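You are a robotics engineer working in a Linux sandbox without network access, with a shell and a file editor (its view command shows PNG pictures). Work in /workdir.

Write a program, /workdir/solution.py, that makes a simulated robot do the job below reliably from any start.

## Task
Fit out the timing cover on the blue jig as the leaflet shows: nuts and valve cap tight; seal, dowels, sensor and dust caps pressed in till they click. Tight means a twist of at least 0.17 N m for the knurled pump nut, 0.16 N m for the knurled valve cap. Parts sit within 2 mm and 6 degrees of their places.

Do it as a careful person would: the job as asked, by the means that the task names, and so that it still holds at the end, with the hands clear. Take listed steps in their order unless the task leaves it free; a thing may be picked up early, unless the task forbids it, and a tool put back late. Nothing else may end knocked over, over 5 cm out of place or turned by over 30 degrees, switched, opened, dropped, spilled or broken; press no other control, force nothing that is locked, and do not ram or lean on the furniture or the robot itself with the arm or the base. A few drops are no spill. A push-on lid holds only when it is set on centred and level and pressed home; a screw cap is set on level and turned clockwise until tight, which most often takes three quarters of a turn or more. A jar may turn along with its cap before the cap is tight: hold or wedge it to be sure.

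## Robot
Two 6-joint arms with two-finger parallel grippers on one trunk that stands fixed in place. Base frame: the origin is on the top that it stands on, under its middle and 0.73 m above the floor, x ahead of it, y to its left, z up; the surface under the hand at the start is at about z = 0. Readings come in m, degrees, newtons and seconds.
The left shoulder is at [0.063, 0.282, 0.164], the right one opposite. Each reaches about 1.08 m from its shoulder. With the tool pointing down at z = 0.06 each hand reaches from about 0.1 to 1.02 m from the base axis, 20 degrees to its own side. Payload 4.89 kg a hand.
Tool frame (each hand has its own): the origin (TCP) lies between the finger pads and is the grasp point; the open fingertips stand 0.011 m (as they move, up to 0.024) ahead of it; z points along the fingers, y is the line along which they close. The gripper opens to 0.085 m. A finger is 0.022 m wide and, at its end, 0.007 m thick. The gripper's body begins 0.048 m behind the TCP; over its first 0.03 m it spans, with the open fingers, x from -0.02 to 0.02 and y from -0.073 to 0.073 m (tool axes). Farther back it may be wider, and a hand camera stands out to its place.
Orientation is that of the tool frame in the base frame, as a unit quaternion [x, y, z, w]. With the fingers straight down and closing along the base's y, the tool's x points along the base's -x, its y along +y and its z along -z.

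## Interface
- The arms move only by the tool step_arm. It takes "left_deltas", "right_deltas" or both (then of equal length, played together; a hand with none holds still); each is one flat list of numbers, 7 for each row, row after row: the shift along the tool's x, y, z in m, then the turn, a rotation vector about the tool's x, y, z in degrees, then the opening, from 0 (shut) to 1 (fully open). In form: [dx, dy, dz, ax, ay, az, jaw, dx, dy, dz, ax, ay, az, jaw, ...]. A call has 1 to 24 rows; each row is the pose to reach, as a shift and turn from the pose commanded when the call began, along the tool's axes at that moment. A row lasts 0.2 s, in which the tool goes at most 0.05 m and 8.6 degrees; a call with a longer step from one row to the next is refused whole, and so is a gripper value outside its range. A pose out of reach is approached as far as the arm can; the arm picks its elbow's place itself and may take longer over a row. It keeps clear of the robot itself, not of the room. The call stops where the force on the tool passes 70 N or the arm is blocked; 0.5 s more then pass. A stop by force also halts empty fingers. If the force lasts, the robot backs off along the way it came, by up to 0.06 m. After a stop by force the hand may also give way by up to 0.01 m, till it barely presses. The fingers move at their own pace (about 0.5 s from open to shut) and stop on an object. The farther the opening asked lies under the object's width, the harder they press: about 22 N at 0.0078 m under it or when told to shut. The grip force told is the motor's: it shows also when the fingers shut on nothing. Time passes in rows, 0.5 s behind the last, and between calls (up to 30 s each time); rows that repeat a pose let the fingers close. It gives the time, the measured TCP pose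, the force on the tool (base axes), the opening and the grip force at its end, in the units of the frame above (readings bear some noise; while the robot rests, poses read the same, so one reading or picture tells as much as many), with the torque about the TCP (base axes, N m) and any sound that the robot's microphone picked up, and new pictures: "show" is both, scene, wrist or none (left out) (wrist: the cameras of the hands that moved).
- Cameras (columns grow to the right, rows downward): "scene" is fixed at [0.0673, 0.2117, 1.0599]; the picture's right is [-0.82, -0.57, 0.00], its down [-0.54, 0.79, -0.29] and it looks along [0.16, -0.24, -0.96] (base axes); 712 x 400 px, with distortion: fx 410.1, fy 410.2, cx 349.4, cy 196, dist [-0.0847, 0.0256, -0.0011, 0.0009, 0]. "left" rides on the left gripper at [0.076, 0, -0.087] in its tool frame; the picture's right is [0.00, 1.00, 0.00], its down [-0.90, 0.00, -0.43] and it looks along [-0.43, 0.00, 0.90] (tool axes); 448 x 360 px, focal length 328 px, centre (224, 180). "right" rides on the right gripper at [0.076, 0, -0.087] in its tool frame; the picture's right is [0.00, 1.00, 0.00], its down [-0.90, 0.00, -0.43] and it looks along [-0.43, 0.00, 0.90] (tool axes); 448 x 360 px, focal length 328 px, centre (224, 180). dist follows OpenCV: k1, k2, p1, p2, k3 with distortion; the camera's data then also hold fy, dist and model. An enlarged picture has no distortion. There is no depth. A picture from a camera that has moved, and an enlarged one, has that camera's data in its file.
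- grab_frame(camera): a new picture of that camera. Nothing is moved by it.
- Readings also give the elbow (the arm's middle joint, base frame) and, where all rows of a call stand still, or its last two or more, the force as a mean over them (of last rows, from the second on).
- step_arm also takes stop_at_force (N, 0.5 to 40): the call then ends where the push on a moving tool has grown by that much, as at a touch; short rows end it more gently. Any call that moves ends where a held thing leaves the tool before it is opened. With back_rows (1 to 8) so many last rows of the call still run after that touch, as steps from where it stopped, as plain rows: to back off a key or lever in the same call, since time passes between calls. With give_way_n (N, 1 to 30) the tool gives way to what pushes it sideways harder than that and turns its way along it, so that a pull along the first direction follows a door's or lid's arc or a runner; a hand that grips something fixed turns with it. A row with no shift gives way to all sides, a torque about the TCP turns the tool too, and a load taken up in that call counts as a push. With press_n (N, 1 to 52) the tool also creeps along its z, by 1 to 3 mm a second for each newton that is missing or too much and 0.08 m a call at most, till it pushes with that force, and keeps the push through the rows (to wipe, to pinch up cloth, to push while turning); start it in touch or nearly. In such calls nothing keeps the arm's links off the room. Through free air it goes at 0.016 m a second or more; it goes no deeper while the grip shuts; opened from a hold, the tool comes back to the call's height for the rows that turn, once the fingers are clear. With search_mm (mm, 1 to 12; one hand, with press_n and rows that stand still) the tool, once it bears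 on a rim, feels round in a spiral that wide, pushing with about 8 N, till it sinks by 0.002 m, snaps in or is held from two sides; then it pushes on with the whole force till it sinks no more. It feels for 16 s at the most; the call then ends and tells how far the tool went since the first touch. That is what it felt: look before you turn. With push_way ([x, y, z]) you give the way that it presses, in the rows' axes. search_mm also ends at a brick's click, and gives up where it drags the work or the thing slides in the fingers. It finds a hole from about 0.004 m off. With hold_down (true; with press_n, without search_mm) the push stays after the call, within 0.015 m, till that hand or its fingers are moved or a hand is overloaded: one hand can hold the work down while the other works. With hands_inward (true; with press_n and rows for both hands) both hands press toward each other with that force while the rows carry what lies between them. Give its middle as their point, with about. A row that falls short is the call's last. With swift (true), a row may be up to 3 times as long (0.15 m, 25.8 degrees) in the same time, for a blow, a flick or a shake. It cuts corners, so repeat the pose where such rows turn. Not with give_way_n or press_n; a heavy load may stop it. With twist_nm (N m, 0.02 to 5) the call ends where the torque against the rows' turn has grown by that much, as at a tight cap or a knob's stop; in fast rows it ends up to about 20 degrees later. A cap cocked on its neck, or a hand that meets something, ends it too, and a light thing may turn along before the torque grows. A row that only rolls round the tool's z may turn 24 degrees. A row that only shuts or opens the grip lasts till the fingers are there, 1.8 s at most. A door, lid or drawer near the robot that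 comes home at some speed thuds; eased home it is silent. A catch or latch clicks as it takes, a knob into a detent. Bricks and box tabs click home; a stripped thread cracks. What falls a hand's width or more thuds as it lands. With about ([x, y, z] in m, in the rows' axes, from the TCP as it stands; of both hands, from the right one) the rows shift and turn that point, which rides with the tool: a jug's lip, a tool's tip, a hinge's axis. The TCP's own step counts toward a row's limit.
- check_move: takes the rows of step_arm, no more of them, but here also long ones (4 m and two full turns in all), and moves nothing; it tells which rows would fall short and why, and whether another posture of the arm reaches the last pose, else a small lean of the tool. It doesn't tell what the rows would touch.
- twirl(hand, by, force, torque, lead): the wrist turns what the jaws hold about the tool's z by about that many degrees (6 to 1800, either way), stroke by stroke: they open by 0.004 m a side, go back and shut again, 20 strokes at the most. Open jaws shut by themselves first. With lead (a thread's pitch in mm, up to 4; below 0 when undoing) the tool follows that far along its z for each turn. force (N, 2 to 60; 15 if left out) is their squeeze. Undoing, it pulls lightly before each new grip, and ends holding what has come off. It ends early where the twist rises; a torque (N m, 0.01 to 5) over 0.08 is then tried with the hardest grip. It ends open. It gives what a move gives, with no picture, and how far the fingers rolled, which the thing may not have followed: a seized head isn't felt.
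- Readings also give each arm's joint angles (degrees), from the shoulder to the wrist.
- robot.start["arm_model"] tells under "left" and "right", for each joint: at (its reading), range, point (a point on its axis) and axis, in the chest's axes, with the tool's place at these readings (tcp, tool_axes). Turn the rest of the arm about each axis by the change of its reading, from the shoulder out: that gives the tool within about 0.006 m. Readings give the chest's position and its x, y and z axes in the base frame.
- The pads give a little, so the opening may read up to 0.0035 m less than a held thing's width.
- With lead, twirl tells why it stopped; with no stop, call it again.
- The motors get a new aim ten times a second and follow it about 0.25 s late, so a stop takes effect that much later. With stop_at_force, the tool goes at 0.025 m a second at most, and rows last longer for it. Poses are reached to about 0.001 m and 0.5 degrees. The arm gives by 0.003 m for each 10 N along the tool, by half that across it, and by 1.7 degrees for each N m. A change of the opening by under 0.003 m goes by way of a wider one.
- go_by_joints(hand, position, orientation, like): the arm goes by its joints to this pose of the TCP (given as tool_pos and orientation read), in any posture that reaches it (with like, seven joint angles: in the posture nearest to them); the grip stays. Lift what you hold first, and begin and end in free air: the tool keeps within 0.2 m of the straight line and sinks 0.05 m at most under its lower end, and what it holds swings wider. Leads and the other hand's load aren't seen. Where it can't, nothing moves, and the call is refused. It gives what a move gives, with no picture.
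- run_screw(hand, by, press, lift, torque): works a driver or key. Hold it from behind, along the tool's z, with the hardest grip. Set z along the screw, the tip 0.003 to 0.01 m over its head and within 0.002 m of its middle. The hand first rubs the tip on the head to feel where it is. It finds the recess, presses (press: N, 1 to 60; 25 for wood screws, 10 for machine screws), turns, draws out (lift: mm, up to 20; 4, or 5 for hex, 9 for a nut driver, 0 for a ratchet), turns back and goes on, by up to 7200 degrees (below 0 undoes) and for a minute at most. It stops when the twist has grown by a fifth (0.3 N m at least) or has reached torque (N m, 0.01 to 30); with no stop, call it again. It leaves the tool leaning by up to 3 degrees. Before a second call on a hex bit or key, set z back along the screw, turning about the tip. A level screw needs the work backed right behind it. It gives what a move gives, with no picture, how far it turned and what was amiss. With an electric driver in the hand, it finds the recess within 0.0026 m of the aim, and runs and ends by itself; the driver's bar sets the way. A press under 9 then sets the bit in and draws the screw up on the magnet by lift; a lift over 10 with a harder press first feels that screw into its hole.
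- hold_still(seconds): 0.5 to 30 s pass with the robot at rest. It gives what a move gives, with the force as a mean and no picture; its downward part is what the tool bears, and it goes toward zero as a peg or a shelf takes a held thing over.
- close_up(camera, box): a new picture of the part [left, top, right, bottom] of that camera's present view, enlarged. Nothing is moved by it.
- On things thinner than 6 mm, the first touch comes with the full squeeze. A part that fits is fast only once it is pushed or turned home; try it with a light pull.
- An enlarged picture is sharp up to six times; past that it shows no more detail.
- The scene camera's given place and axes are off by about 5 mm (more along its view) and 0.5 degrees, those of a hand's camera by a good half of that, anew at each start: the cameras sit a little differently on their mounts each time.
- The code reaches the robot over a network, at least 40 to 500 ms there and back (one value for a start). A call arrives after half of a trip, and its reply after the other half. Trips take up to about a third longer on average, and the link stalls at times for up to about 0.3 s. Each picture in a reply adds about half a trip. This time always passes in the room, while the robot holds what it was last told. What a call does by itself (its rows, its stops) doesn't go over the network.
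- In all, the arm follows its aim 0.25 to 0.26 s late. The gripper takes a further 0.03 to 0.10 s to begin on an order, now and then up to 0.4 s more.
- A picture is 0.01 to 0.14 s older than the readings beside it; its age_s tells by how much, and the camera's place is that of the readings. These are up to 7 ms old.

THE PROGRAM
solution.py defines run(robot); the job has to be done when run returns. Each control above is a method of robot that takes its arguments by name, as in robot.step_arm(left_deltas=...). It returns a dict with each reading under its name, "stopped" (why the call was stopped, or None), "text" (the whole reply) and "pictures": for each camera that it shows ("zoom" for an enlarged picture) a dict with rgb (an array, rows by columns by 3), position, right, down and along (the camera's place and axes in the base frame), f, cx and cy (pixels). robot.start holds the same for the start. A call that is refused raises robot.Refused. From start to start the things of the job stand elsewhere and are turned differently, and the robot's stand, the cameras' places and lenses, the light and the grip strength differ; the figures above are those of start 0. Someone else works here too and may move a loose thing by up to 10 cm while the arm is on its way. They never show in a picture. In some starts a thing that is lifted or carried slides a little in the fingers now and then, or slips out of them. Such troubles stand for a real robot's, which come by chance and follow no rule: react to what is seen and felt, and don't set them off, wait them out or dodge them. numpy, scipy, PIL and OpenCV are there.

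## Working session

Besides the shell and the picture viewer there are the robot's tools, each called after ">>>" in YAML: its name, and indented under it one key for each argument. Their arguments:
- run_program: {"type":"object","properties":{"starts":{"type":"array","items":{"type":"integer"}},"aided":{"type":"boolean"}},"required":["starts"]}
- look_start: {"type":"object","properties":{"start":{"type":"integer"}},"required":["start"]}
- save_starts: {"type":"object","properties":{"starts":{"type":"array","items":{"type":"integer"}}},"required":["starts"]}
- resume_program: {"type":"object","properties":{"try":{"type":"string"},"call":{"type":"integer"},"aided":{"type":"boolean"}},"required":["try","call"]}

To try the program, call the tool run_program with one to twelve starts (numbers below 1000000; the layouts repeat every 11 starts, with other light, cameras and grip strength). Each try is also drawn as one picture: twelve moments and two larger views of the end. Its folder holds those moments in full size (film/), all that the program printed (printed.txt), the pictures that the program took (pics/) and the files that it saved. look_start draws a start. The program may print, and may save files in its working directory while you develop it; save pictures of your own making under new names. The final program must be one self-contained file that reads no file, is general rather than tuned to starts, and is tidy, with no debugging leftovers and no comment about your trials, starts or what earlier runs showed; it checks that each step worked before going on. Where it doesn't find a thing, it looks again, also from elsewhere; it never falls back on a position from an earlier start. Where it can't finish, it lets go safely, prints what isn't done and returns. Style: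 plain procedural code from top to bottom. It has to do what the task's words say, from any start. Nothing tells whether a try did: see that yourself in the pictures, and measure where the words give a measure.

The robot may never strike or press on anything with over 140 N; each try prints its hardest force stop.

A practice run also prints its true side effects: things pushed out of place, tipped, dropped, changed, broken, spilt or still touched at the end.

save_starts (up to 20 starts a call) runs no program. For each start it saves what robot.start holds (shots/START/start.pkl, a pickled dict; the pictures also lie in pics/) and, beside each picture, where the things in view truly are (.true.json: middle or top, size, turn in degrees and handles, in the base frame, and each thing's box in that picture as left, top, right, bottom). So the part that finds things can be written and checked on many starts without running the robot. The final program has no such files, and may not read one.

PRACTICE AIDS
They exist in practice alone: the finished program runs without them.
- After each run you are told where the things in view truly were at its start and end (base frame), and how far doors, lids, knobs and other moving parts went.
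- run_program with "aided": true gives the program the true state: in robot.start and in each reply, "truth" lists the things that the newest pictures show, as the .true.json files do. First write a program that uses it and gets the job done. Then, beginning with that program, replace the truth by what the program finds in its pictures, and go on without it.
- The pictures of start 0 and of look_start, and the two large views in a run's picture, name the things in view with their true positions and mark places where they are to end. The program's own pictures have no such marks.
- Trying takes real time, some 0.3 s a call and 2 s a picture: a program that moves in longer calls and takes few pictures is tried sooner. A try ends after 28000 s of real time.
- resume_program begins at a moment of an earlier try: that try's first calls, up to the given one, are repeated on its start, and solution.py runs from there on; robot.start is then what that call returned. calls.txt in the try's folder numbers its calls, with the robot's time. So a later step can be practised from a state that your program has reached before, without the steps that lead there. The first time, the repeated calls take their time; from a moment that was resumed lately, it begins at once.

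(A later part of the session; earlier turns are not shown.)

```bash
cd /workdir && sed -n 1,330p src/30_vision.py
```

```text
# ---------------------------------------------------------------------------------------------------- pictures

def project(view, points):
    """Pixel positions (x, y) of points in a view."""
    local = (points - view["camera"][:3, 3]) @ view["camera"][:3, :3]
    return local[..., :2] / np.maximum(local[..., 2:], 1e-3) * view["f"] + view["centre"] - 0.5


def sample(image, pixels):
    """The image's values at pixel positions; zero outside it."""
    count = pixels.size // 2
    grid = np.zeros((count // 256 + 1, 256, 2), np.float32)
    grid.reshape(-1, 2)[:count] = np.clip(pixels, -9, 9999).reshape(-1, 2)
    values = cv2.remap(np.asarray(image, np.float32), grid, None, cv2.INTER_LINEAR)
    return values.reshape(grid.size // 2, -1)[:count].reshape(pixels.shape[:-1] + image.shape[2:])


def open_mask(view, balls):
    """1 where neither the fingers nor the robot's own body fill the picture."""
    coarse = (np.stack(np.meshgrid(*[np.arange(n // 8) for n in PICTURE]), -1) + 0.5) * 8
    rays = unit(np.dstack([(coarse - view["centre"]) / view["f"], np.ones(coarse.shape[:2])]))
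    centres = moved(inverse(view["camera"]), balls[:, :3])
    ahead = rays @ centres.T
    blocked = ((ahead > 0) & ((centres ** 2).sum(1) - ahead ** 2 < balls[:, 3] ** 2)).any(2)
    mask = cv2.resize(np.uint8(~blocked), tuple(PICTURE.tolist()), interpolation=cv2.INTER_NEAREST)
    for box in finger_boxes(view["width"]) + finger_boxes(view["width"] - 2 * MM):
        corners = project(view, moved(view["tool"], list(itertools.product(*box))))
        cv2.fillConvexPoly(mask, cv2.convexHull(np.int32(np.clip(corners, -9999, 9999))), 0)
    return mask


def calibrated(job, view):
    """The view with what is now known of its camera's true mounting, lens and colour cast."""
    lens, tool = job["lens"][view["hand"]], nudged(view["given tool"], np.mean(job["offsets"][view["hand"]], 0))
    return dict(view, tool=tool, camera=tool @ lens["mount"], f=view["given f"] * lens["scale"], grey=lens["grey"])


def bench_grey(views, heights):
    """The colour that the bare bench has in some views."""
    points = map_points(heights[::10, ::10], 10 * MM)
    points = points[(points[..., 2] == 0) & (points[..., 0] > 0) & (points[..., 0] < 0.6)]
    colours = np.vstack([sample(view["rgb"], project(view, points[in_sight(view, points, heights)])) for view in views])
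    return np.median(colours[np.ptp(np.log(colours + 1), axis=1) < 0.35], axis=0)


def colour_match(rgb, grey, colour):
    """How well each pixel agrees with one of COLOURS, from 0 to 1."""
    logs = np.log((np.float32(rgb) + 3) / (grey + 3))
    features = (logs[..., 0] - logs[..., 1], logs[..., 1] - logs[..., 2], logs.max(-1))
    margin = np.min([np.minimum(value - low, high - value) for value, (low, high) in zip(features, COLOURS[colour])], 0)
    return np.clip(0.5 + margin / 0.12, 0, 1).astype(np.float32)


def contrast(image):
    """Each pixel's squared contrast: as a vector at twice the angle of its edge, and as a plain number."""
    image = cv2.GaussianBlur(np.float32(image), (0, 0), 0.6)
    dx, dy = (cv2.Scharr(image, -1, *order, scale=1 / 32) for order in ((1, 0), (0, 1)))
    return np.dstack([(dx * dx - dy * dy).sum(2), 2 * (dx * dy).sum(2)]), (dx * dx + dy * dy).sum(2, keepdims=True)


def patch_of(view, point, radius, grain):
    """The piece of a view around a point, with pixels no finer than grain; None if it is not in view.

    Its "edges" tell just where an edge lies and how strong it is; in its "marks" any clear edge counts about 1.
    """
    depth = (point - view["camera"][:3, 3]) @ view["camera"][:3, 2]
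    if depth < 0.03:
        return None
    middle, half = project(view, point), radius / depth * view["f"] + 4
    low, high = np.clip([middle - half, middle + half], 0, PICTURE).astype(int)
    scale = min(depth / view["f"] / grain, 1.0)
    if (high - low).min() * scale < 12:
        return None
    rgb, mask = (cv2.resize(np.float32(view[key][low[1]:high[1], low[0]:high[0]]), None, fx=scale, fy=scale,
                            interpolation=cv2.INTER_AREA) for key in ("rgb", "open"))
    if rgb.shape[:2] == (high[1] - low[1], high[0] - low[0]):
        scale = 1.0
    tones = rgb / view["grey"] + 0.05
    edges, energy = contrast(np.sqrt(tones))
    marks = edges / (energy + np.clip(20 * np.percentile(energy, 25), 0.014 ** 2, 0.035 ** 2))
    return dict(view, rgb=rgb, open=mask, f=view["f"] * scale, centre=(view["centre"] - low) * scale, marks=marks,
                edges=edges if scale < 0.7 else contrast(tones ** 2)[0], grain=depth / view["f"] / scale)


def patches_of(views, point, radius, grain):
    return [patch for patch in (patch_of(view, point, radius, grain) for view in views) if patch]


def in_sight(view, points, heights):
    """Which points show in a view: inside the picture and hidden neither by the robot nor by the height map."""
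    steps = np.array([4, 8, 12, 17, 23, 30, 40, 55, 80, 120, 170, 230]) * MM
    path = points[:, None] + unit(view["camera"][:3, 3] - points)[:, None] * steps[:, None]
    hidden = (path[..., 2] + 2 * MM < heights[cells_of(path)]).any(1)
    _, aside, ahead = ((points - view["tool"][:3, 3]) @ view["tool"][:3, :3]).T
    in_hand = (abs(aside) < view["width"] / 2 - 0.4 * MM) & (ahead < 0.04)
    return ~hidden & (in_hand | (sample(view["open"], project(view, points)) > 0.99))


# ------------------------------------------------------------------------------------------------ fitting edges

@functools.lru_cache(1500)
def aspect_of(name, bearing, slant, away):
    """What a part turns to an eye in its own frame: edge pieces (middles, runs, which are outline) and face points."""
    shape = shape_of(name)
    eye = shape["middle"] + moved(turn(Z, bearing) @ turn(Y, slant), away * Z)
    edges, faces = shape["edges"], shape["surface"][:300]
    facing = np.einsum("nkc,nc->nk", edges[:, 2:], eye - edges[:, 0]) > 0
    outline = facing[:, 0] != facing[:, 1]
    chosen = np.flatnonzero(outline | shape["creases"] & facing[:, 0])
    chosen = chosen[is_exposed(shape, edges[chosen, 0], eye)]
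    faces = faces[(shape["normals"][:300] * unit(eye - faces)).sum(1) > 0.35]
    return edges[chosen, 0], edges[chosen, 1], outline[chosen], faces[is_exposed(shape, faces, eye)]


def aspect_in(view, name, pose):
    """The aspect that a part at a pose turns to a camera, in the base frame."""
    eye = moved(inverse(pose), view["camera"][:3, 3]) - shape_of(name)["middle"]
    bearing = math.degrees(math.atan2(eye[1], eye[0]))
    own = bearing % PARTS[name]["repeat"] if "repeat" in PARTS[name] else 0
    pose = pose @ turn(Z, bearing - own)
    points, runs, outline, faces = aspect_of(name, 10 * round(own / 10), 3 * round(angle_between(eye, Z) / 3),
                                             1.5 ** round(math.log(np.linalg.norm(eye), 1.5)))
    return moved(pose, points), runs @ pose[:3, :3].T, outline, moved(pose, faces)


def drawn(view, points, runs):
    """Pixel position, unit normal and length of each edge piece."""
    pixels = project(view, points)
    along = project(view, points + runs) - pixels
    return pixels, unit(along[:, ::-1] * (1, -1)), np.linalg.norm(along, axis=1)


def doubled(normals):
    return np.column_stack([normals[:, 0] ** 2 - normals[:, 1] ** 2, 2 * normals[:, 0] * normals[:, 1]])


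def nearest_edges(patch, pixels, normals, reach):
    """For each drawn piece, how far along its normal the likeliest edge in the picture lies, and how clear it is."""
    offsets = np.arange(-math.ceil(2 * reach) - 1, math.ceil(2 * reach) + 2) / 2
    line = pixels[:, None] + offsets[:, None] * normals[:, None]
    strength, marks = (np.maximum(np.einsum("nkc,nc->nk", sample(patch[key], line), doubled(normals)), 0)
                       for key in ("edges", "marks"))
    strength = ndimage.gaussian_filter1d(np.sqrt(strength), 0.8, axis=1, mode="nearest")
    before, here, after = strength[:, :-2], strength[:, 1:-1], strength[:, 2:]
    marks = marks[:, 1:-1] * ((here > before) & (here >= after))
    best = np.arange(len(pixels)), (marks * here ** 0.3 * np.exp(-(offsets[1:-1] / reach) ** 2)).argmax(1)
    between = 0.25 * (after - before)[best] / np.maximum((2 * here - before - after)[best], 1e-12)
    return offsets[1:-1][best[1]] + np.clip(between, -0.25, 0.25), marks[best]


def match_edges(patch, points, runs, worth, reach, slide):
    """Matches edge pieces, each of some worth, to a picture, after sliding them together to where they fit best.

    Gives for each piece its miss in pixels, that miss's weight, the pixels gained for each metre that the piece moves,
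    its length, and how well an edge bears it out once the slide is allowed for.
    """
    pixels, normals, lengths = drawn(patch, points, runs)
    offsets = np.array(list(itertools.product(range(-slide, slide + 1), repeat=2)))
    marks = np.einsum("snc,nc->sn", sample(patch["marks"], pixels + offsets[:, None]), doubled(normals))
    offset = offsets[(np.maximum(marks, 0) ** 2 @ (lengths * worth) * (1 - 0.005 * abs(offsets).sum(1))).argmax()]
    misses, clarity = nearest_edges(patch, pixels + offset, normals, reach)
    weights = worth * clarity ** 2 * np.minimum(lengths, 4) / 4
    rest = misses
    for _ in range(3):
        pull = normals.T * weights / (1 + (2 * rest / reach) ** 2)
        rest = misses - normals @ np.linalg.solve(pull @ normals + np.eye(2), pull @ misses)
    local = moved(inverse(patch["camera"]), points)
    slopes = np.column_stack([normals, -(normals * local[:, :2]).sum(1) / local[:, 2]]) * patch["f"] / local[:, 2:]
    return (misses + normals @ offset, weights / (1 + (2 * rest / reach) ** 2), slopes @ patch["camera"][:3, :3].T,
            lengths, clarity * np.exp(-(rest / 1.3) ** 2))


def fit_pose(name, pose, patches, heights, reaches, prior=None):
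    """Moves a pose till the part's edges lie on those in the pictures.

    The prior is a pose and a matrix that turns the departure from it (shift, turn) into standard deviations.
    Each picture may be off sideways by a little on its own.
    """
    size = 6 + 3 * len(patches)
    for reach in reaches:
        middle = middle_of(name, pose)
        normal = np.diag([(8 * MM) ** -2] * 3 + [0.25 ** -2] * 3 + [(0.3 * MM) ** -2] * (size - 6))
        right = np.zeros(size)
        for k, patch in enumerate(patches):
            points, runs, outline, _ = aspect_in(patch, name, pose)
            worth = in_sight(patch, points, heights) * np.where(outline, 1, 0.4)
            misses, weights, slopes, *_ = match_edges(patch, points, runs, worth, reach, 3)
            rows = np.zeros((len(points), size))
            rows[:, :6] = np.hstack([slopes, np.cross(points - middle, slopes)])
            rows[:, 6 + 3 * k:9 + 3 * k] = slopes
            normal += (rows.T * weights) @ rows
            right += (rows.T * weights) @ misses
        if prior:
            strayed = np.r_[middle - middle_of(name, prior[0]), rotation_of(pose @ inverse(prior[0]))]
            normal[:6, :6] += prior[1].T @ prior[1]
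            right[:6] -= prior[1].T @ prior[1] @ strayed
        step = np.linalg.solve(normal, right)
        pose = shift(step[:3]) @ about(middle, spin(step[3:6])) @ pose
    return pose


def evidence_for(name, pose, patches, heights):
    """What the pictures bear out of a part at a pose: lengths of its outline and of its creases that are met beyond
    chance, the length of outline that should show, and the share of its faces that have its colour.

    Its foot counts less, as it lies in shadow.
    """
    sums = np.zeros(6)
    for patch in patches:
        points, runs, outline, faces = aspect_in(patch, name, pose)
        shown = in_sight(patch, points, heights)
        *_, lengths, hits = match_edges(patch, points, runs, shown * np.where(outline, 1, 0.4), 2,
                                        min(round(0.8 * MM / patch["grain"]), 3))
        lengths = lengths * np.where(points[:, 2] < points[:, 2].min() + 2 * MM, 0.4, 1)
        met, faces = shown * lengths * (hits - CHANCE), faces[in_sight(patch, faces, heights)]
        tint = colour_match(sample(patch["rgb"], project(patch, faces)), patch["grey"], PARTS[name]["colour"])
        sums += [met @ outline, met @ ~outline, lengths @ (shown & outline), lengths @ outline, tint.sum(), len(tint)]
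    outline, creases, shown, whole, tinted, faces = sums
    expected = max(shown, 0.3 * whole, 1)
    return outline - CHANCE * (expected - shown), creases, expected, tinted / max(faces, 1)


def sheen_of(name, pose, patches, heights):
    """How much more the pictures are streaked along a part's axis on its faces than beyond either of its ends."""
    streaks, count, axis = np.zeros(3), 1, pose[:3, 2]
    for patch in patches:
        faces = aspect_in(patch, name, pose)[3]
        faces = faces[in_sight(patch, faces, heights)]
        foot = faces - np.outer((faces - pose[:3, 3]) @ axis, axis)
        for k, points in enumerate((faces, foot - 8 * MM * axis, foot + (shape_of(name)["height"] + 8 * MM) * axis)):
            pixels, normals, _ = drawn(patch, points, MM * axis)
            streaks[k] += (np.maximum((sample(patch["marks"], pixels) * doubled(normals)).sum(1), 0) ** 2).sum()
        count += len(faces)
    return max(streaks[0] - streaks[1:].max(), 0) / count


def likeness(name, pose, patches, heights):
    """How well the pictures bear out a part at a pose: about 1 for the part itself, under 0.5 for chance.

    A polished part often shows its highlight more clearly than its outline.
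    """
    outline, creases, expected, tinted = evidence_for(name, pose, patches, heights)
    sheen = sheen_of(name, pose, patches, heights) if PARTS[name].get("polished") else 0
    by_shape = CHANCE + (outline + 0.2 * creases) / expected + 0.6 * sheen
    return by_shape * min(0.4 + tinted, 1 if is_grey(name) else 1.15)


@functools.cache
def attitudes(name, upright):
    """The ways in which a part may stand, or also lie, as turns about its middle."""
    part = PARTS[name]
    yaws = range(0, part["repeat"], 10) if "repeat" in part else [0]
    tilts = [(0, 1), (17, 6), (33, 10), (52, 14), (70, 18), (90, 20), (110, 18), (150, 10), (165, 6), (180, 1)]
    tilts = tilts[:1 if upright else 2 if part.get("repeat") == 360 else 6 if part.get("reversible") else None]
    tilts += [(part["lies"], 45)] if "lies" in part and not upright else []
    return [turn(np.r_[axis, 0], tilt) @ turn(Z, yaw) @ shift(-shape_of(name)["middle"])
            for tilt, count in tilts for axis in circle(0, 0, 1, count) for yaw in yaws]


def rough_poses(name, view, spot, spread, upright, count):
    """The best few poses of a part near a spot, from sliding its drawings over one picture."""
    shape = shape_of(name)
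    patch = patch_of(view, spot, spread + 1.2 * shape["radius"], shape["radius"] / 18)
    if patch is None:
        return []
    slide = int(spread / patch["grain"]) + 1
    bins = np.float32(doubled(circle(0, 0, 1, 16)[:8]))
    layers = cv2.GaussianBlur(cv2.dilate(np.maximum(patch["marks"] @ bins.T, 0) ** 2, np.ones((3, 3))), (0, 0), 0.8)
    tint = colour_match(patch["rgb"], patch["grey"], PARTS[name]["colour"])
    layers = np.moveaxis(np.dstack([layers - 0.5 * layers.mean(2, keepdims=True), tint]), 2, 0)
    layers = np.pad(layers * patch["open"], [(0, 0)] + [(2 * slide + 1,) * 2] * 2)
    windows = np.lib.stride_tricks.sliding_window_view(layers, (2 * slide + 1,) * 2, axis=(1, 2))
    limit, found = np.array(windows.shape[2:0:-1]) - 1, []
    for attitude in attitudes(name, upright):
        pose = shift(spot) @ attitude
        points, runs, outline, faces = aspect_in(patch, name, pose)
        pixels, normals, lengths = drawn(patch, points, runs)
        share = np.cumsum(lengths * np.where(outline, 1, 0.2))
        chosen = np.searchsorted(share, (np.arange(64) + 0.5) / 64 * share[-1])
        x, y = np.clip(np.rint(pixels[chosen]).astype(int) + slide + 1, 0, limit).T
        scores = windows[(doubled(normals[chosen]) @ bins.T).argmax(1), y, x].mean(0)
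        x, y = np.clip(np.rint(project(patch, faces[:24])).astype(int) + slide + 1, 0, limit).T
        scores = scores * np.minimum(0.3 + windows[8, y, x].sum(0) / max(len(x), 1), 1)
        row, column = np.unravel_index(scores.argmax(), scores.shape)
        aside = patch["camera"][:3, :2] @ (column - slide, row - slide) * patch["grain"]
        found.append((scores.max() + 0.04 * (abs(attitude[2, 2]) > 0.999), shift(aside) @ pose))
    poses = []
    for score, pose in sorted(found, key=lambda entry: -entry[0]):
        if score > 0.25 and len(poses) < count and not any(is_alike(name, pose, other, 5 * MM, 35) for other in poses):
            poses.append(pose)
    return poses


def is_alike(name, a, b, apart, degrees):
    axes = (0, 2) if PARTS[name].get("repeat") == 360 else (2,)
    return (distance(middle_of(name, a), middle_of(name, b)) < apart
            and all(angle_between(a[:3, k], b[:3, k]) < degrees for k in axes))


def hover_of(name, pose, heights):
    """How far a part floats over the height map (below zero: sinks into it), forgiving a little at steps."""
    points = moved(pose, shape_of(name)["surface"][:600])[:, None] + level_points(circle(0, 0, 3, 6), 0)
    gaps = points[..., 2] - heights[cells_of(points)]
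    return float(np.clip(0, gaps.min(), gaps.max(1).min()))


def levelled(name, pose, heights):
    """A prior that holds a part as it rests on level ground, if it nearly does or the ground is flat; else None."""
    surface, tilt = shape_of(name)["surface"][:600], angle_between(pose[:3, 2], Z)
    lean = min((tilt - rest for rest in (0, 180, PARTS[name].get("lies", 0))), key=abs)
    ground = heights[cells_of(moved(pose, surface * (1.1, 1.1, 1)))]
    flat = np.ptp(ground) < MM
    if abs(lean) > (20 if flat else 2.5):
        return None
    pose = about(middle_of(name, pose), turn(np.cross(pose[:3, 2], Z), lean)) @ pose
    hover = moved(pose, shape_of(name)["edges"][:, 0])[:, 2].min() - ground.max()
    rests = abs(hover) < (12 if flat else 3) * MM and ground.max() < COVER_FLOOR * MM
    return shift(-hover * rests * Z) @ pose, np.diag([0, 0, rests * 10 / MM, 1e4, 1e4, 0])


def landed(name, pose, view, heights):
    """A pose slid along the camera's line of sight till the part meets the ground."""
    slides = np.arange(-45, 46, 2)[:, None] * MM * unit(middle_of(name, pose) - view["camera"][:3, 3])
    points = moved(pose, shape_of(name)["surface"][:200]) + slides[:, None]
    return shift(slides[((points[..., 2] < heights[cells_of(points)]).mean(1) > 0.12).argmax()]) @ pose


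def best_sighting(name, guesses, coarse, sharp, heights):
    """The likeliest sighting that some guessed poses lead to, fitted to coarse patches and then to any sharp ones."""
    best, tried = dict(name=name, pose=np.eye(4), score=0.0), []
```

```bash
cd /workdir && sed -n 330,600p src/30_vision.py
```

```text
    best, tried = dict(name=name, pose=np.eye(4), score=0.0), []
    for pose in guesses:
        fallen = levelled(name, pose, heights) if "lies" in PARTS[name] and abs(pose[2, 2]) < 0.5 else None
        reaches = (2, 2) if fallen else (5, 4, 3, 2, 2) if sharp or pose[2, 2] < 0.99 else (5, 3, 2)
        pose = fit_pose(name, fallen[0] if fallen else pose, coarse, heights, reaches, fallen)
        if any(is_alike(name, pose, other, MM, 4) for other in tried):
            continue
        tried.append(pose)
        pose = fit_pose(name, pose, sharp, heights, (4, 3, 2, 2) if sharp else (), fallen)
        level = levelled(name, pose, heights)
        if level:
            pose = fit_pose(name, level[0], sharp or coarse, heights, (2, 1.5), level)
        score = likeness(name, pose, coarse, heights)
        if sharp:
            score += 0.3 * (likeness(name, pose, sharp, heights) - score)
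        unrest = max(abs(hover_of(name, pose, heights)) - 3 * MM, 0)
        headlong = "lies" in PARTS[name] and pose[2, 2] < -0.8
        score -= unrest / (50 * MM) + 0.04 * (level is None or pose[2, 2] < 0) + 0.2 * headlong
        if score > best["score"]:
            best = dict(name=name, pose=pose, score=score)
    return best


def locate(name, views, heights, spot, spread, upright=False, fine=False):
    """The likeliest sighting of a part that rests near a spot.

    A fine one is also rocked about its top and turned end for end, to see whether the pictures bear that out better.
    """
    radius = shape_of(name)["radius"]
    around = spot + level_points(circle(0, 0, (radius + spread / 2) / MM, 8), 10)
    shown = [in_sight(view, around, heights).mean() for view in views]
    order = np.argsort([distance(view["camera"][:3, 3], spot) - share for view, share in zip(views, shown)])
    views = [views[k] for k in order if shown[k] > 0.2][:3]
    guesses = [landed(name, pose, view, heights) for view in views[:2]
               for pose in rough_poses(name, view, spot, spread, upright, 1 if upright else 4 if fine else 2)]
    coarse, sharp = (patches_of(views, spot, spread + radius + 10 * MM, radius / count) if wanted else []
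                     for count, wanted in ((25, guesses), (60, fine)))
    best = best_sighting(name, guesses, coarse, sharp, heights)
    while fine and 0 < best["score"] < SURE:
        top = max(moved(best["pose"], [0 * Z, shape_of(name)["height"] * Z]), key=lambda end: end[2])
        guesses = [about(top, turn(np.r_[axis, 0], 10)) @ best["pose"] for axis in circle(0, 0, 1, 6)]
        rocked = best_sighting(name, guesses, coarse, sharp, heights)
        if rocked["score"] < best["score"] + 0.01:
            break
        best = rocked
    if fine and best["score"] > LIKELY and not PARTS[name].get("reversible"):
        twin = best_sighting(name, [upended(name, best["pose"])], coarse, sharp, heights)
        own, other = (sum(evidence_for(name, part["pose"], coarse + sharp, heights)[:2]) for part in (best, twin))
        if twin["score"] > LIKELY and other > 1.05 * own:
            return twin
    return best


# ------------------------------------------------------------------------------------------ the jig and the boards

def mosaic(views, images, z, cell):
    """What the images show on the level z, as a map; NaN where no view reaches."""
    points = map_points(blank_map(cell) + z, cell)
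    total, count = blank_map(cell), blank_map(cell)
    for view, image in zip(views, images):
        pixels = project(view, points)
        total += sample(image * view["open"], pixels)
        count += sample(view["open"], pixels)
    return np.where(count > 0.5, total / np.maximum(count, 0.5), np.nan).astype(np.float32)


def best_placement(evidence, cell, figures, yaws):
    """The pose at which some weighted outlines gather the most evidence, and the share of the most possible."""
    half = int(max(np.linalg.norm(outline, axis=1).max() for outline, _ in figures) * MM / cell) + 1
    best = (-np.inf, None)
    for yaw in yaws:
        kernel = np.zeros((2 * half + 1,) * 2, np.float32)
        for outline, weight in figures:
            corners = moved(turn(Z, yaw), level_points(outline, 0))[:, 1::-1] / cell + half
            cv2.fillPoly(kernel, [np.int32(corners * 16)], weight, shift=4)
        scores = cv2.filter2D(np.nan_to_num(evidence), -1, kernel / abs(kernel).sum(), borderType=cv2.BORDER_CONSTANT)
        if scores.max() > best[0]:
            place = MAP_CORNER + np.array(np.unravel_index(scores.argmax(), scores.shape)) * cell
            best = (scores.max(), shift(np.r_[place, 0]) @ turn(Z, yaw))
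    return best


def pieces_of(rings):
    """Middles and runs of the pieces of some closed rings."""
    starts, ends = np.vstack(rings), np.vstack([np.roll(ring, -1, axis=0) for ring in rings])
    return (starts + ends) / 2, ends - starts


def fit_flat(pose, rings, views, reaches):
    """Slides and turns level outlines on the bench till they lie on the edges in the pictures."""
    points, runs = pieces_of(rings)
    patches = patches_of(views, pose[:3, 3], 0.3, 1.3 * MM)
    for reach in reaches:
        normal, right = np.diag([0.02 ** -2, 0.02 ** -2, 0.1 ** -2]), np.zeros(3)
        for patch in patches:
            placed = moved(pose, points)
            shown = sample(patch["open"], project(patch, placed))
            misses, weights, slopes, *_ = match_edges(patch, placed, runs @ pose[:3, :3].T, shown, reach, 0)
            rows = np.column_stack([slopes[:, :2], np.cross(placed - pose[:3, 3], slopes)[:, 2]])
            normal += (rows.T * weights) @ rows
            right += (rows.T * weights) @ misses
        step = np.linalg.solve(normal, right)
        pose = shift(np.r_[step[:2], 0]) @ pose @ spin(Z * step[2])
    return pose


def boss_rings():
    return [level_points(circle(x, y, radius, 20 + 2 * int(radius)), top)
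            for x, y, top, *radii in BOSSES for radius in radii]


def find_cover(views):
    """The cover's pose from the blue that the jig shows around it, or None."""
    blue = mosaic(views, [colour_match(view["rgb"], view["grey"], "pale blue") for view in views], 20 * MM, 5 * MM)
    frame = np.array(JIG) + 25 * np.sign(JIG)
    share, pose = best_placement(2 * blue - 1, 5 * MM, [(frame, -0.5), (JIG, 1), (COVER, -0.5)], range(0, 360, 3))
    if share < 0.5:
        return None
    pose = fit_flat(pose, [level_points(subdivided(JIG, 5), JIG_TOP), level_points(subdivided(COVER, 5), COVER_TOP)],
                    views, (8, 6, 4))
    return fit_flat(pose, boss_rings(), views, (4, 3, 3, 2))


def find_boards(views, cover):
    """The poses of the pale boards beside the jig."""
    pale = [np.clip(np.log((view["rgb"] / view["grey"]).min(2) + 0.01) / 0.15 - 1.6, -1, 1) for view in views]
    evidence = mosaic(views, pale, BOARD_TOP * MM, 5 * MM)
    points = map_points(blank_map(5 * MM), 5 * MM)
    boards = []
    while len(boards) < 3:
        evidence[ground_map(cover, boards)[cells_of(points)] > 0] = -1
        frame = np.array(BOARD) + 20 * np.sign(BOARD)
        share, pose = best_placement(evidence, 5 * MM, [(frame, -2), (BOARD, 1)], range(0, 180, 3))
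        if share < 0.5:
            break
        boards.append(fit_flat(pose, [level_points(subdivided(BOARD, 5), BOARD_TOP)], views, (6, 4, 3, 2, 2)))
    return boards


def fit_lens(lens, cover, views):
    """Adjusts a camera's mounting and the cover's pose together; also gives the share of the cover's edges met."""
    points, runs = pieces_of(boss_rings())
    mount, scale, share = lens["mount"], lens["scale"], 0.0
    firmness = np.array([1, 1, 1e-6, 1e-6, 1e-6, 1] + [5 * MM] * 3 + [0.01] * 3 + [0.003]) ** -2.0
    rounds = [(1.2, 3, 10)] * 3 + [(1.2, 2, 2)] * 2 + [(0.6, 3, 0), (0.6, 2, 0)] + [(0.3, 1.5, 0)] * 3
    for grain, reach, slide in rounds:
        error = inverse(MOUNT) @ mount
        strayed = np.r_[0, 0, cover[2, 3], np.cross(Z, cover[:3, 2]), error[:3, 3], rotation_of(error), scale - 1]
        normal, right, met = np.diag(firmness), -firmness * strayed, []
        placed = moved(cover, points)
        posed = [dict(view, camera=view["tool"] @ mount, f=view["given f"] * scale) for view in views]
        for patch in patches_of(posed, moved(cover, Z * COVER_TOP * MM), 0.4, grain * MM):
            shown = sample(patch["open"], project(patch, placed)) > 0.99
            misses, weights, slopes, _, hits = match_edges(patch, placed, runs @ cover[:3, :3].T, shown, reach, slide)
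            local, local_slopes = moved(inverse(patch["camera"]), placed), slopes @ patch["camera"][:3, :3]
            rows = np.column_stack([slopes, np.cross(placed - cover[:3, 3], slopes), -local_slopes,
                                    -np.cross(local, local_slopes), (local_slopes * local)[:, :2].sum(1)])
            normal += (rows.T * weights) @ rows
            right += (rows.T * weights) @ misses
            met.extend((hits * (abs(misses) < 2))[shown])
        step = np.linalg.solve(normal, right)
        cover = nudged(cover, step)
        mount, scale, share = mount @ shift(step[6:9]) @ spin(step[9:12]), scale + step[12], sum(met) / max(len(met), 1)
    return dict(lens, mount=mount, scale=scale), cover, share


# ------------------------------------------------------------------------------------------------ spotting parts

def likely_spots(views, heights, wanted):
    """For each colour, the places near the wanted points where a part of it may lie, the most striking first.

    Coloured parts show by their colour; black and steel ones by edges that the height map does not explain.
    """
    cell = 2 * MM
    region = blank_map(cell)
    region[cells_of(wanted, cell)] = 1
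    region = cv2.dilate(region, np.ones((21, 21))) > 0
    points = map_points(heights[::2, ::2], cell)
    padded = cv2.dilate(heights, np.ones((11, 11)))
    smooth = (padded == cv2.erode(heights, np.ones((11, 11))))[::2, ::2]
    sums = {colour: np.zeros((2,) + region.shape, np.float32) for colour in {part["colour"] for part in PARTS.values()}}
    for view in views:
        framed = region & (sample(view["open"], project(view, points)) > 0)
        busy = (patch_of(view, moved(view["camera"], 0.4 * Z), 1.0, 0.1 * MM)["marks"] ** 2).sum(2) ** 2
        busy = sample(busy, project(view, points[framed]))
        bare = smooth[framed] & in_sight(view, points[framed], padded)
        raised = points[framed] + 12 * MM * Z
        rgb, shown = sample(view["rgb"], project(view, raised)), in_sight(view, raised, heights)
        for colour, total in sums.items():
            evidence = (busy, bare) if colour in GREYS else (colour_match(rgb, view["grey"], colour), shown)
            total[:, framed] += evidence[0] * evidence[1], evidence[1]
    spots = {}
    for colour, (total, count) in sums.items():
        heat = cv2.GaussianBlur(total / np.maximum(count, 1), (0, 0), 4)
        peaks = (heat == cv2.dilate(heat, np.ones((15, 15)))) & (heat > 0.05)
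        spots[colour] = (points + 12 * MM * Z)[peaks][np.argsort(-heat[peaks])[:50]]
    return spots


def nooks(heights, wanted):
    """The wanted points that lie too close to a step for a part there to stand out, also at the level of its foot."""
    high, low = (change(heights, np.ones((size, size)))[cells_of(wanted)]
                 for change, size in ((cv2.dilate, 31), (cv2.erode, 17)))
    sunk = np.column_stack([wanted[:, :2], low])
    return np.vstack([wanted[high > wanted[:, 2] + 5 * MM], sunk[low < wanted[:, 2] - 5 * MM]])


def spot_parts(names, views, heights, wanted, known, mistaken):
    """Likely sightings of the named parts near the wanted points, other than the known parts and past mistakes.

    Parts that stand upright in the open are sought first, and the rest only while some are missing.
    """
    spots, found = likely_spots(views, heights, wanted), []
    for (upright, hidden), name in itertools.product([(True, False), (False, False), (True, True), (False, True)],
                                                     sorted(set(names), key=search_order)):
        colour, shape = PARTS[name]["colour"], shape_of(name)
        if not is_missing(name, names, found):
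            continue
        for spot in nooks(heights, wanted) + shape["middle"] if hidden else spots[colour]:
            taken = known + [part for part in found if part["score"] > SURE]
            if any(covers(part, spot, 8 * MM) for part in taken) or not shows_colour(views, heights, spot, colour):
                continue
            part = locate(name, views, heights, spot, 8 * MM + 0.8 * (7 * MM if hidden else shape["radius"]), upright)
            twins = twins_of(part, found)
            if (part["score"] > max([LIKELY] + [other["score"] for other in twins])
                    and not any(overlap(part, other) for other in taken) and not twins_of(part, mistaken)):
                found = without(found, twins) + [part]
    found.sort(key=lambda part: -part["score"])
    return [part for k, part in enumerate(found) if part["score"] > PROVEN or is_missing(part["name"], names, found)
            and sum(other["name"] == part["name"] for other in found[:k]) < 4]


def is_missing(name, names, parts):
    return sum(part["name"] == name and part["score"] > PROVEN for part in parts) < names.count(name)


def shows_colour(views, heights, spot, colour):
    around = spot + np.vstack([level_points(circle(0, 0, radius, 12), 0) for radius in (3, 8, 14)])
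    return any(colour_match(sample(view["rgb"], project(view, around[in_sight(view, around + 15 * MM * Z, heights)])),
                            view["grey"], colour).sum() > 2 for view in views)


def without(parts, unwanted):
    return [part for part in parts if not any(part is other for other in unwanted)]


def search_order(name):
    """Coloured parts come before grey ones and large before small, as a piece of one may look like another."""
    return is_grey(name), -shape_of(name)["radius"]


def covers(part, point, margin):
    """Whether a part lies within a margin of a point, seen from above."""
    points = moved(part["pose"], shape_of(part["name"])["surface"][:500])
    return np.linalg.norm((points - point)[:, :2], axis=1).min() < margin


def twins_of(part, others):
    return [other for other in others if other["name"] == part["name"] and overlap(part, other)]


def overlap(a, b):
    """Whether two sightings claim much the same piece of the bench."""
    hulls = [cv2.convexHull(np.float32(moved(part["pose"], shape_of(part["name"])["surface"][:500])[:, :2] / MM))
             for part in (a, b)]
    return cv2.intersectConvexConvex(*hulls)[0] > 0.3 * min(cv2.contourArea(hull) for hull in hulls)
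```

```bash
cd /workdir && cat dev/w1.py dev/w2.py dev/w3.py dev/p2.py dev/lib.py; cd dev; python w1.py 016_start111 rotor 296 499 | tail -5; python w1.py 016_start112 guide 198 452 | tail -4;  python w1.py 016_start116 rotor 363 797 | tail -3; python w1.py 016_start118 piston 116 427 | tail -3; python w1.py 016_start118 guide 427 661 | tail -3; python w1.py 016_start120 piston 116 417 | tail -3;  python w1.py 016_start110 piston 116 7000 | tail -3
```

```text
"""w1.py RUN name a b: truth of a part over calls"""
from lib import *
log=load(sys.argv[1]); last=None
for i in range(int(sys.argv[3]),min(int(sys.argv[4]),len(log))):
    for t in log[i][2].get('truth') or []:
        if sys.argv[2] in t['name']:
            s={k:v for k,v in t.items() if k not in('box','name','size')}
            if s!=last: print(i,s)
            last=s
"""w2.py RUN a b x y z [radius]: crops round a point"""
from recal import *
from e2 import grid
ims=[]
for spec in sys.argv[1:]:
    run,a,b,x,y,z=spec.split(','); run=run.replace('_','_start'); job,V,ev=recal(run); c=np.array([float(x),float(y),float(z)])*MM; n=0
    for v in V:
        p=S.project(v,c)
        if int(a)<=v['call']<=int(b) and (abs(p-S.PICTURE/2)<S.PICTURE/2-10).all() and n<12:
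            im=overlay(v,[],c,0.04,200); cv2.putText(im,str(v['call']),(3,14),0,.45,(255,255,0),1); ims.append(im); n+=1
grid(ims,6,'a')
from recal import *
np.set_printoptions(precision=1,suppress=True,linewidth=200)
name='valve piston'
for run,sets,c in (('014_start49',[(585,588,591),(595,598,601),(607,610,619),(588,598),(585,607)],(349,-380,23)),('014_start47',[(741,744),(747,750,753),(747,750),(757,760,763),(766,772)],(304,-539,8))):
  job,V,ev=recal(run); c=np.array(c)*MM; H=job['ground']; R=S.shape_of(name)['radius']
  for calls in sets:
    views=[v for v in V if v['call'] in calls]; fine=views[0]['zoom']
    p=S.locate(name,views,H,c+(.003,-.004,.004),.014 if fine else .025,fine=fine); P=p['pose']
    print(calls,'%.2f sheen %.2f'%(p['score'],S.sheen_of(name,P,S.patches_of(views,c,R+.03,R/25),H)),(S.middle_of(name,P)-c)*1000,round(tilt(P)),round(np.degrees(np.arctan2(P[1,2],P[0,2]))))
"""where can a lying part be stood up"""
from recal import *
job,V,ev=recal('015_start104'); e=[e for e in ev if e[0]=='plans_for' and e[1]>300][0]; job=dict(e[3],ground=job['ground']); part=e[4][0]; job['loose']=[p for p in job['loose'] if p['name']!=part['name']]; job['refused']=[]; S.chart(job)
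maps=S.room_maps(job,None)
for name in ['valve piston','pump nut','valve spring','valve cap','dowel','crank sensor','dust cap','pump rotor']:
  grip=next(g for g in S.grips_of(name) if g['pitch']==-75); out=[]; t=time.time()
  for spot in S.free_spots(job,'right',name,part['pose'][:3,3]):
    out.append((np.int32(spot*1000).tolist(),len(S.with_way_on(job,'right',name,spot,grip,dict.fromkeys(range(0,360,10)),maps))))
  print(name,out,'%.1fs'%(time.time()-t))
"""Loads src/*.py into one module S; helpers to turn logs into views."""
import glob,types,pickle,time,sys
import numpy as np,cv2
from util import sheet
from layouts import NAMES,layout
S=types.ModuleType('S')
for f in sorted(glob.glob('/workdir/src/[0-9]*.py')):
    exec(compile(open(f).read(),f,'exec'),S.__dict__)
MM=S.MM
def load(run):
    f=open(f'/workdir/runs/{run}/log.pkl','rb'); out=[]
    while f.peek(1): out.append(pickle.load(f))
    return out[0] if isinstance(out[0],list) else out
def blank_job(): return dict(tool={},felt={},load={},heard=[],offsets={h:[] for h in S.HANDS},joints={},width={},lens={h:dict(mount=S.MOUNT,scale=1.0,grey=None) for h in S.HANDS})
S._say=lambda *a:None
def oldviews(run,log=None):
    log=log or load(run); job=blank_job(); out=[]
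    for i,(n,k,r,_) in enumerate(log):
        S.noted(job,r)
        if n in('grab_frame','close_up') and k['camera']!='scene':
            hand=k['camera']; p=list(r['pictures'].values())[0]
            T=S.given_tool(job,hand,p); v=S.view_from(job,hand,T,S.moved(T@S.MOUNT,.19*S.Z) if n=='close_up' else None,p['f'],np.array([p['cx'],p['cy']]))
            out.append(dict(v,rgb=p['rgb'],zoom=n=='close_up',call=i,truth=r.get('truth') or [],thing=k.get('thing')))
    return job,out
def overlay(view,parts,centre,radius,size=220,gain=None):
    """Crop around centre with the parts' edges drawn."""
    c=S.project(view,centre); depth=(centre-view['camera'][:3,3])@view['camera'][:3,2]; h=radius/max(depth,.02)*view['f']; k=size/2/h
    M=np.array([[k,0,size/2-.5-k*c[0]],[0,k,size/2-.5-k*c[1]]])
    g=gain or 120/np.mean(view['grey'])
    im=np.uint8(np.clip(cv2.warpAffine(view['rgb'],M,(size,size),flags=cv2.INTER_CUBIC)*g,0,255))
    for name,pose in parts:
        pts,runs,outl,_=S.aspect_in(view,name,pose)
        for p,o in zip(S.project(view,pts)@M[:,:2].T+M[:,2],outl):
            if 0<=p[0]<size-1 and 0<=p[1]<size-1: im[int(p[1]+.5),int(p[0]+.5)]=(0,255,0) if o else (255,0,255)
    return im
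def events(run): return pickle.load(open(f'/workdir/runs/{run}/events.pkl','rb'))
def truth_of(log,upto=None):
    th=[]
    for n,k,r,_ in log[:upto]:
        for t in r.get('truth') or []:
            if t['name'] in NAMES:
                th=[o for o in th if not(o['name']==t['name'] and S.distance(o['centre'],t['centre'])<.015)]+[t]
    return th
def tilt(p): return S.angle_between(p[:3,2],S.Z)
def report(found,truth,quiet=True):
    used=set(); good=[]
    for f in found:
        m=S.middle_of(f['name'],f['pose'])
        k=min(range(len(truth)),key=lambda k:S.distance(truth[k]['centre'],m)); t=truth[k]; d=S.distance(t['centre'],m)*1000
        ok=NAMES[t['name']]==f['name'] and d<20
        if ok: used.add(k); good.append(f['score'])
        dt=abs(tilt(f['pose'])-t['tilt'])
        if not ok or not quiet or (dt>12 and not(S.PARTS[f['name']].get('reversible') and dt>168)): print('   ','ok ' if ok else 'BAD',f"{f['name']:13s} {f['score']:.2f}",np.round(m*1000),f"T{tilt(f['pose']):.0f} | {t['name']} d{d:.0f} T{t['tilt']}")
    for k,t in enumerate(truth):
        if k not in used: print('    MISS',t['name'],t['centre'],t['tilt'])
    print('    ok',len(good),'scores',np.round(sorted(good)[:5],2))
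296 {'centre': [0.335, 0.118, 0.037], 'yaw': -24.0, 'tilt': 0, 'foot_top_z': [0.015, 0.059]}
313 {'centre': [0.335, 0.118, 0.094], 'yaw': -24.0, 'tilt': 0, 'foot_top_z': [0.072, 0.116]}
315 {'centre': [0.32, 0.11, 0.105], 'yaw': -31.0, 'tilt': 40, 'foot_top_z': [0.07, 0.139]}
316 {'centre': [0.274, 0.033, 0.016], 'yaw': 28.0, 'tilt': 118, 'foot_top_z': [-0.019, 0.05]}
317 {'centre': [0.267, 0.023, 0.016], 'yaw': 38.0, 'tilt': 118, 'foot_top_z': [-0.014, 0.046]}
198 {'centre': [0.281, 0.335, 0.007], 'yaw': -139.0, 'tilt': 0, 'foot_top_z': [0.0, 0.014]}
212 {'centre': [0.281, 0.336, 0.08], 'yaw': -139.0, 'tilt': 0, 'foot_top_z': [0.073, 0.087]}
214 {'centre': [0.339, 0.039, 0.085], 'yaw': -139.0, 'tilt': 3, 'foot_top_z': [0.077, 0.093]}
215 {'centre': [0.371, 0.061, 0.025], 'yaw': -18.0, 'tilt': 90, 'foot_top_z': [0.012, 0.037]}
380 {'centre': [0.314, -0.31, 0.094], 'yaw': 126.0, 'tilt': 0, 'foot_top_z': [0.072, 0.117]}
382 {'centre': [0.352, -0.181, 0.102], 'yaw': 122.0, 'tilt': 33, 'foot_top_z': [0.069, 0.136]}
383 {'centre': [0.384, -0.217, 0.021], 'yaw': -42.0, 'tilt': 143, 'foot_top_z': [-0.014, 0.055]}
132 {'centre': [0.495, -0.116, 0.093], 'yaw': -38.0, 'tilt': 0, 'foot_top_z': [0.071, 0.114]}
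134 {'centre': [0.288, -0.037, 0.104], 'yaw': -36.0, 'tilt': 36, 'foot_top_z': [0.081, 0.128]}
135 {'centre': [0.255, 0.0, 0.04], 'yaw': 162.0, 'tilt': 109, 'foot_top_z': [0.022, 0.057]}
463 {'centre': [0.339, 0.463, 0.082], 'yaw': -90.0, 'tilt': 0, 'foot_top_z': [0.075, 0.089]}
465 {'centre': [0.342, 0.191, 0.086], 'yaw': -89.0, 'tilt': 11, 'foot_top_z': [0.073, 0.1]}
466 {'centre': [0.334, 0.206, 0.007], 'yaw': 91.0, 'tilt': 180, 'foot_top_z': [0.0, 0.014]}
132 {'centre': [0.491, -0.158, 0.093], 'yaw': 124.0, 'tilt': 1, 'foot_top_z': [0.072, 0.115]}
133 {'centre': [0.468, -0.16, 0.224], 'yaw': 117.0, 'tilt': 44, 'foot_top_z': [0.2, 0.248]}
134 {'centre': [0.545, -0.086, 0.029], 'yaw': 16.0, 'tilt': 61, 'foot_top_z': [0.008, 0.05]}
135 {'centre': [0.233, -0.519, 0.094], 'yaw': 3.0, 'tilt': 0, 'foot_top_z': [0.073, 0.115]}
137 {'centre': [0.234, -0.539, 0.105], 'yaw': 3.0, 'tilt': 37, 'foot_top_z': [0.082, 0.127]}
138 {'centre': [0.294, -0.527, 0.008], 'yaw': -95.0, 'tilt': 100, 'foot_top_z': [-0.009, 0.025]}
```

```bash
cd /workdir/dev && cat recal.py; python w2.py 016_111,316,499,267,23,16 016_112,215,300,371,61,25 016_116,383,420,384,-217,21 016_118,466,520,334,206,7 ; grep -E "inspect|spot_parts" ../runs/016_start111/trace.txt | grep -i rotor | cut -c1-420 | head -8; grep -E "inspect|plans_for|put_down" ../runs/016_start118/trace.txt | sed -n 14,32p | cut -c1-260
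```

```text
"""recal(run): views with a fresh calibration, cached"""
from lib import *
import os
def recal(run,fresh=False):
    job,V=oldviews(run); ev=events(run); f=f'/tmp/recal_{run}.pkl'
    if fresh or not os.path.exists(f):
        out={}
        for e in {e[4][2][0]['hand']:e for e in ev if e[0]=='fit_lens'}.values():
            h=e[4][2][0]['hand']; job['lens'][h]=e[4][0]
            out[h]=S.fit_lens(e[4][0],e[4][1],[S.calibrated(job,v) for v in V if v['hand']==h and v['call']<e[1]])
        pickle.dump(out,open(f,'wb'))
    out=pickle.load(open(f,'rb')); job['cover']={}
    for h,(lens,cover,share) in out.items(): job['lens'][h]=lens; job['cover'][h]=job['station']=cover
    job['boards']=[e for e in ev if e[0]=='find_boards'][0][5]; job['ground']=S.ground_map(job['station'],job['boards']); job['hands']=list(out)
    return job,[S.calibrated(job,v) for v in V],ev
if __name__=='__main__':
    np.set_printoptions(precision=2,suppress=True)
    for run in sys.argv[1:]:
        job,V,ev=recal(run,True); print(run,[(c[:2,3]*1000,np.degrees(S.rotation_of(c))[2:]) for c in job['cover'].values()])
[102 102s] spot_parts -> [<dowel 1.07 [66.2, 674.8, 13.0] T0.0>, <valve cap 1.04 [516.2, 136.1, 12.5] T0.0>, <chain guide 1.00 [194.7, 612.6, 19.3] T2.6>, <dowel 0.98 [81.2, 619.3, 13.0] T0.0>, <dust cap 0.94 [108.8, 830.2, 11.2] T0.0>, <dust cap 0.94 [563.7, 816.5, 11.2] T0.0>, <pump nut 0.90 [145.8, 242.7, 13.1] T180.0>, <crank seal 0.90 [440.7, 877.1, 29.9] T0.0>, <pump nut 0.88 [408.2, 52.0, 13.1] T0.0>, <pump ro
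[306 441s] inspect <pump rotor 0.86 [335.0, 118.1, 37.0] T0.0> -> <pump rotor 0.64 [335.0, 118.0, 37.0] T0.0> (from 297, cpu 3.6)
[436 718s] inspect <chain guide 1.02 [157.5, 308.2, 15.0] T10.9> -> <chain guide 1.02 [157.6, 308.0, 14.9] T11.7> (from 428, cpu 2.4)
[436 718s] plans_for <chain guide 1.02 [157.6, 308.0, 14.9] T11.7> [0, 63.4000, 42.8000] -> [<plan left pitch-45 grip18.2 cost41.2 put5.1 dropNone strokeNone> ..10] (from 437, cpu 1.8)
[450 751s] put_down <plan left pitch-45 grip18.2 cost41.2 put5.1 dropNone strokeNone> -> None (from 445, cpu 0.3)
[456 756s] inspect <chain guide 1.00 [340.1, 462.5, 7.2] T0.0> -> <chain guide 1.01 [339.2, 463.1, 7.0] T0.0> (from 451, cpu 1.9)
[456 756s] plans_for <chain guide 1.01 [339.2, 463.1, 7.0] T0.0> [0, 63.4000, 42.8000] -> [<plan left pitch0 grip0.0 cost1.6 put1.2 drop0.0 stroke0> ..4] (from 457, cpu 0.3)
[470 782s] put_down <plan left pitch0 grip0.0 cost1.6 put1.2 drop0.0 stroke0> -> None (from 469, cpu 0.1)
[486 802s] inspect <chain guide 0.98 [333.1, 207.5, 9.8] T12.1> -> <chain guide 0.76 [333.6, 208.3, 8.1] T17.7> (from 481, cpu 1.4)
[486 802s] plans_for <chain guide 0.76 [333.6, 208.3, 8.1] T17.7> [0, 63.4000, 42.8000] -> [] (from 487, cpu 1.1)
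[495 812s] inspect <crank seal 0.95 [411.9, 259.2, 29.8] T0.0> -> <crank seal 0.79 [411.9, 259.3, 29.9] T0.0> (from 487, cpu 2.2)
[495 812s] plans_for <crank seal 0.79 [411.9, 259.3, 29.9] T0.0> None -> [<plan left pitch0 grip0.0 cost0.2 put0.1 dropNone strokeNone> ..34] (from 496, cpu 0.6)
[508 837s] put_down <plan left pitch0 grip0.0 cost0.2 put0.1 dropNone strokeNone> -> None (from 503, cpu 0.4)
[514 843s] inspect <chain guide 0.76 [333.6, 208.3, 8.1] T17.7> -> <chain guide 0.79 [332.8, 208.2, 9.3] T19.6> (from 509, cpu 1.7)
[514 843s] plans_for <chain guide 0.79 [332.8, 208.2, 9.3] T19.6> [0, 63.4000, 42.8000] -> [] (from 515, cpu 0.7)
[575 917s] inspect <chain guide 0.93 [333.4, 207.6, 10.0] T16.1> -> <chain guide 0.86 [332.9, 207.7, 9.0] T13.7> (from 568, cpu 1.8)
[575 917s] plans_for <chain guide 0.86 [332.9, 207.7, 9.0] T13.7> [0, 63.4000, 42.8000] -> [] (from 576, cpu 0.9)
[581 923s] inspect <dowel 0.55 [280.0, 208.7, 13.0] T0.0> -> <dowel 0.89 [279.9, 209.2, 12.9] T0.0> (from 576, cpu 1.2)
[581 923s] plans_for <dowel 0.89 [279.9, 209.2, 12.9] T0.0> None -> [<plan left pitch0 grip4.7 cost5.2 put0.3 dropNone strokeNone> ..46] (from 582, cpu 2.1)
[594 951s] put_down <plan left pitch0 grip4.7 cost5.2 put0.3 dropNone strokeNone> -> None (from 589, cpu 0.3)
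[600 956s] inspect <chain guide 0.86 [332.9, 207.7, 9.0] T13.7> -> <chain guide 0.77 [333.6, 208.3, 7.5] T18.0> (from 595, cpu 1.3)
```

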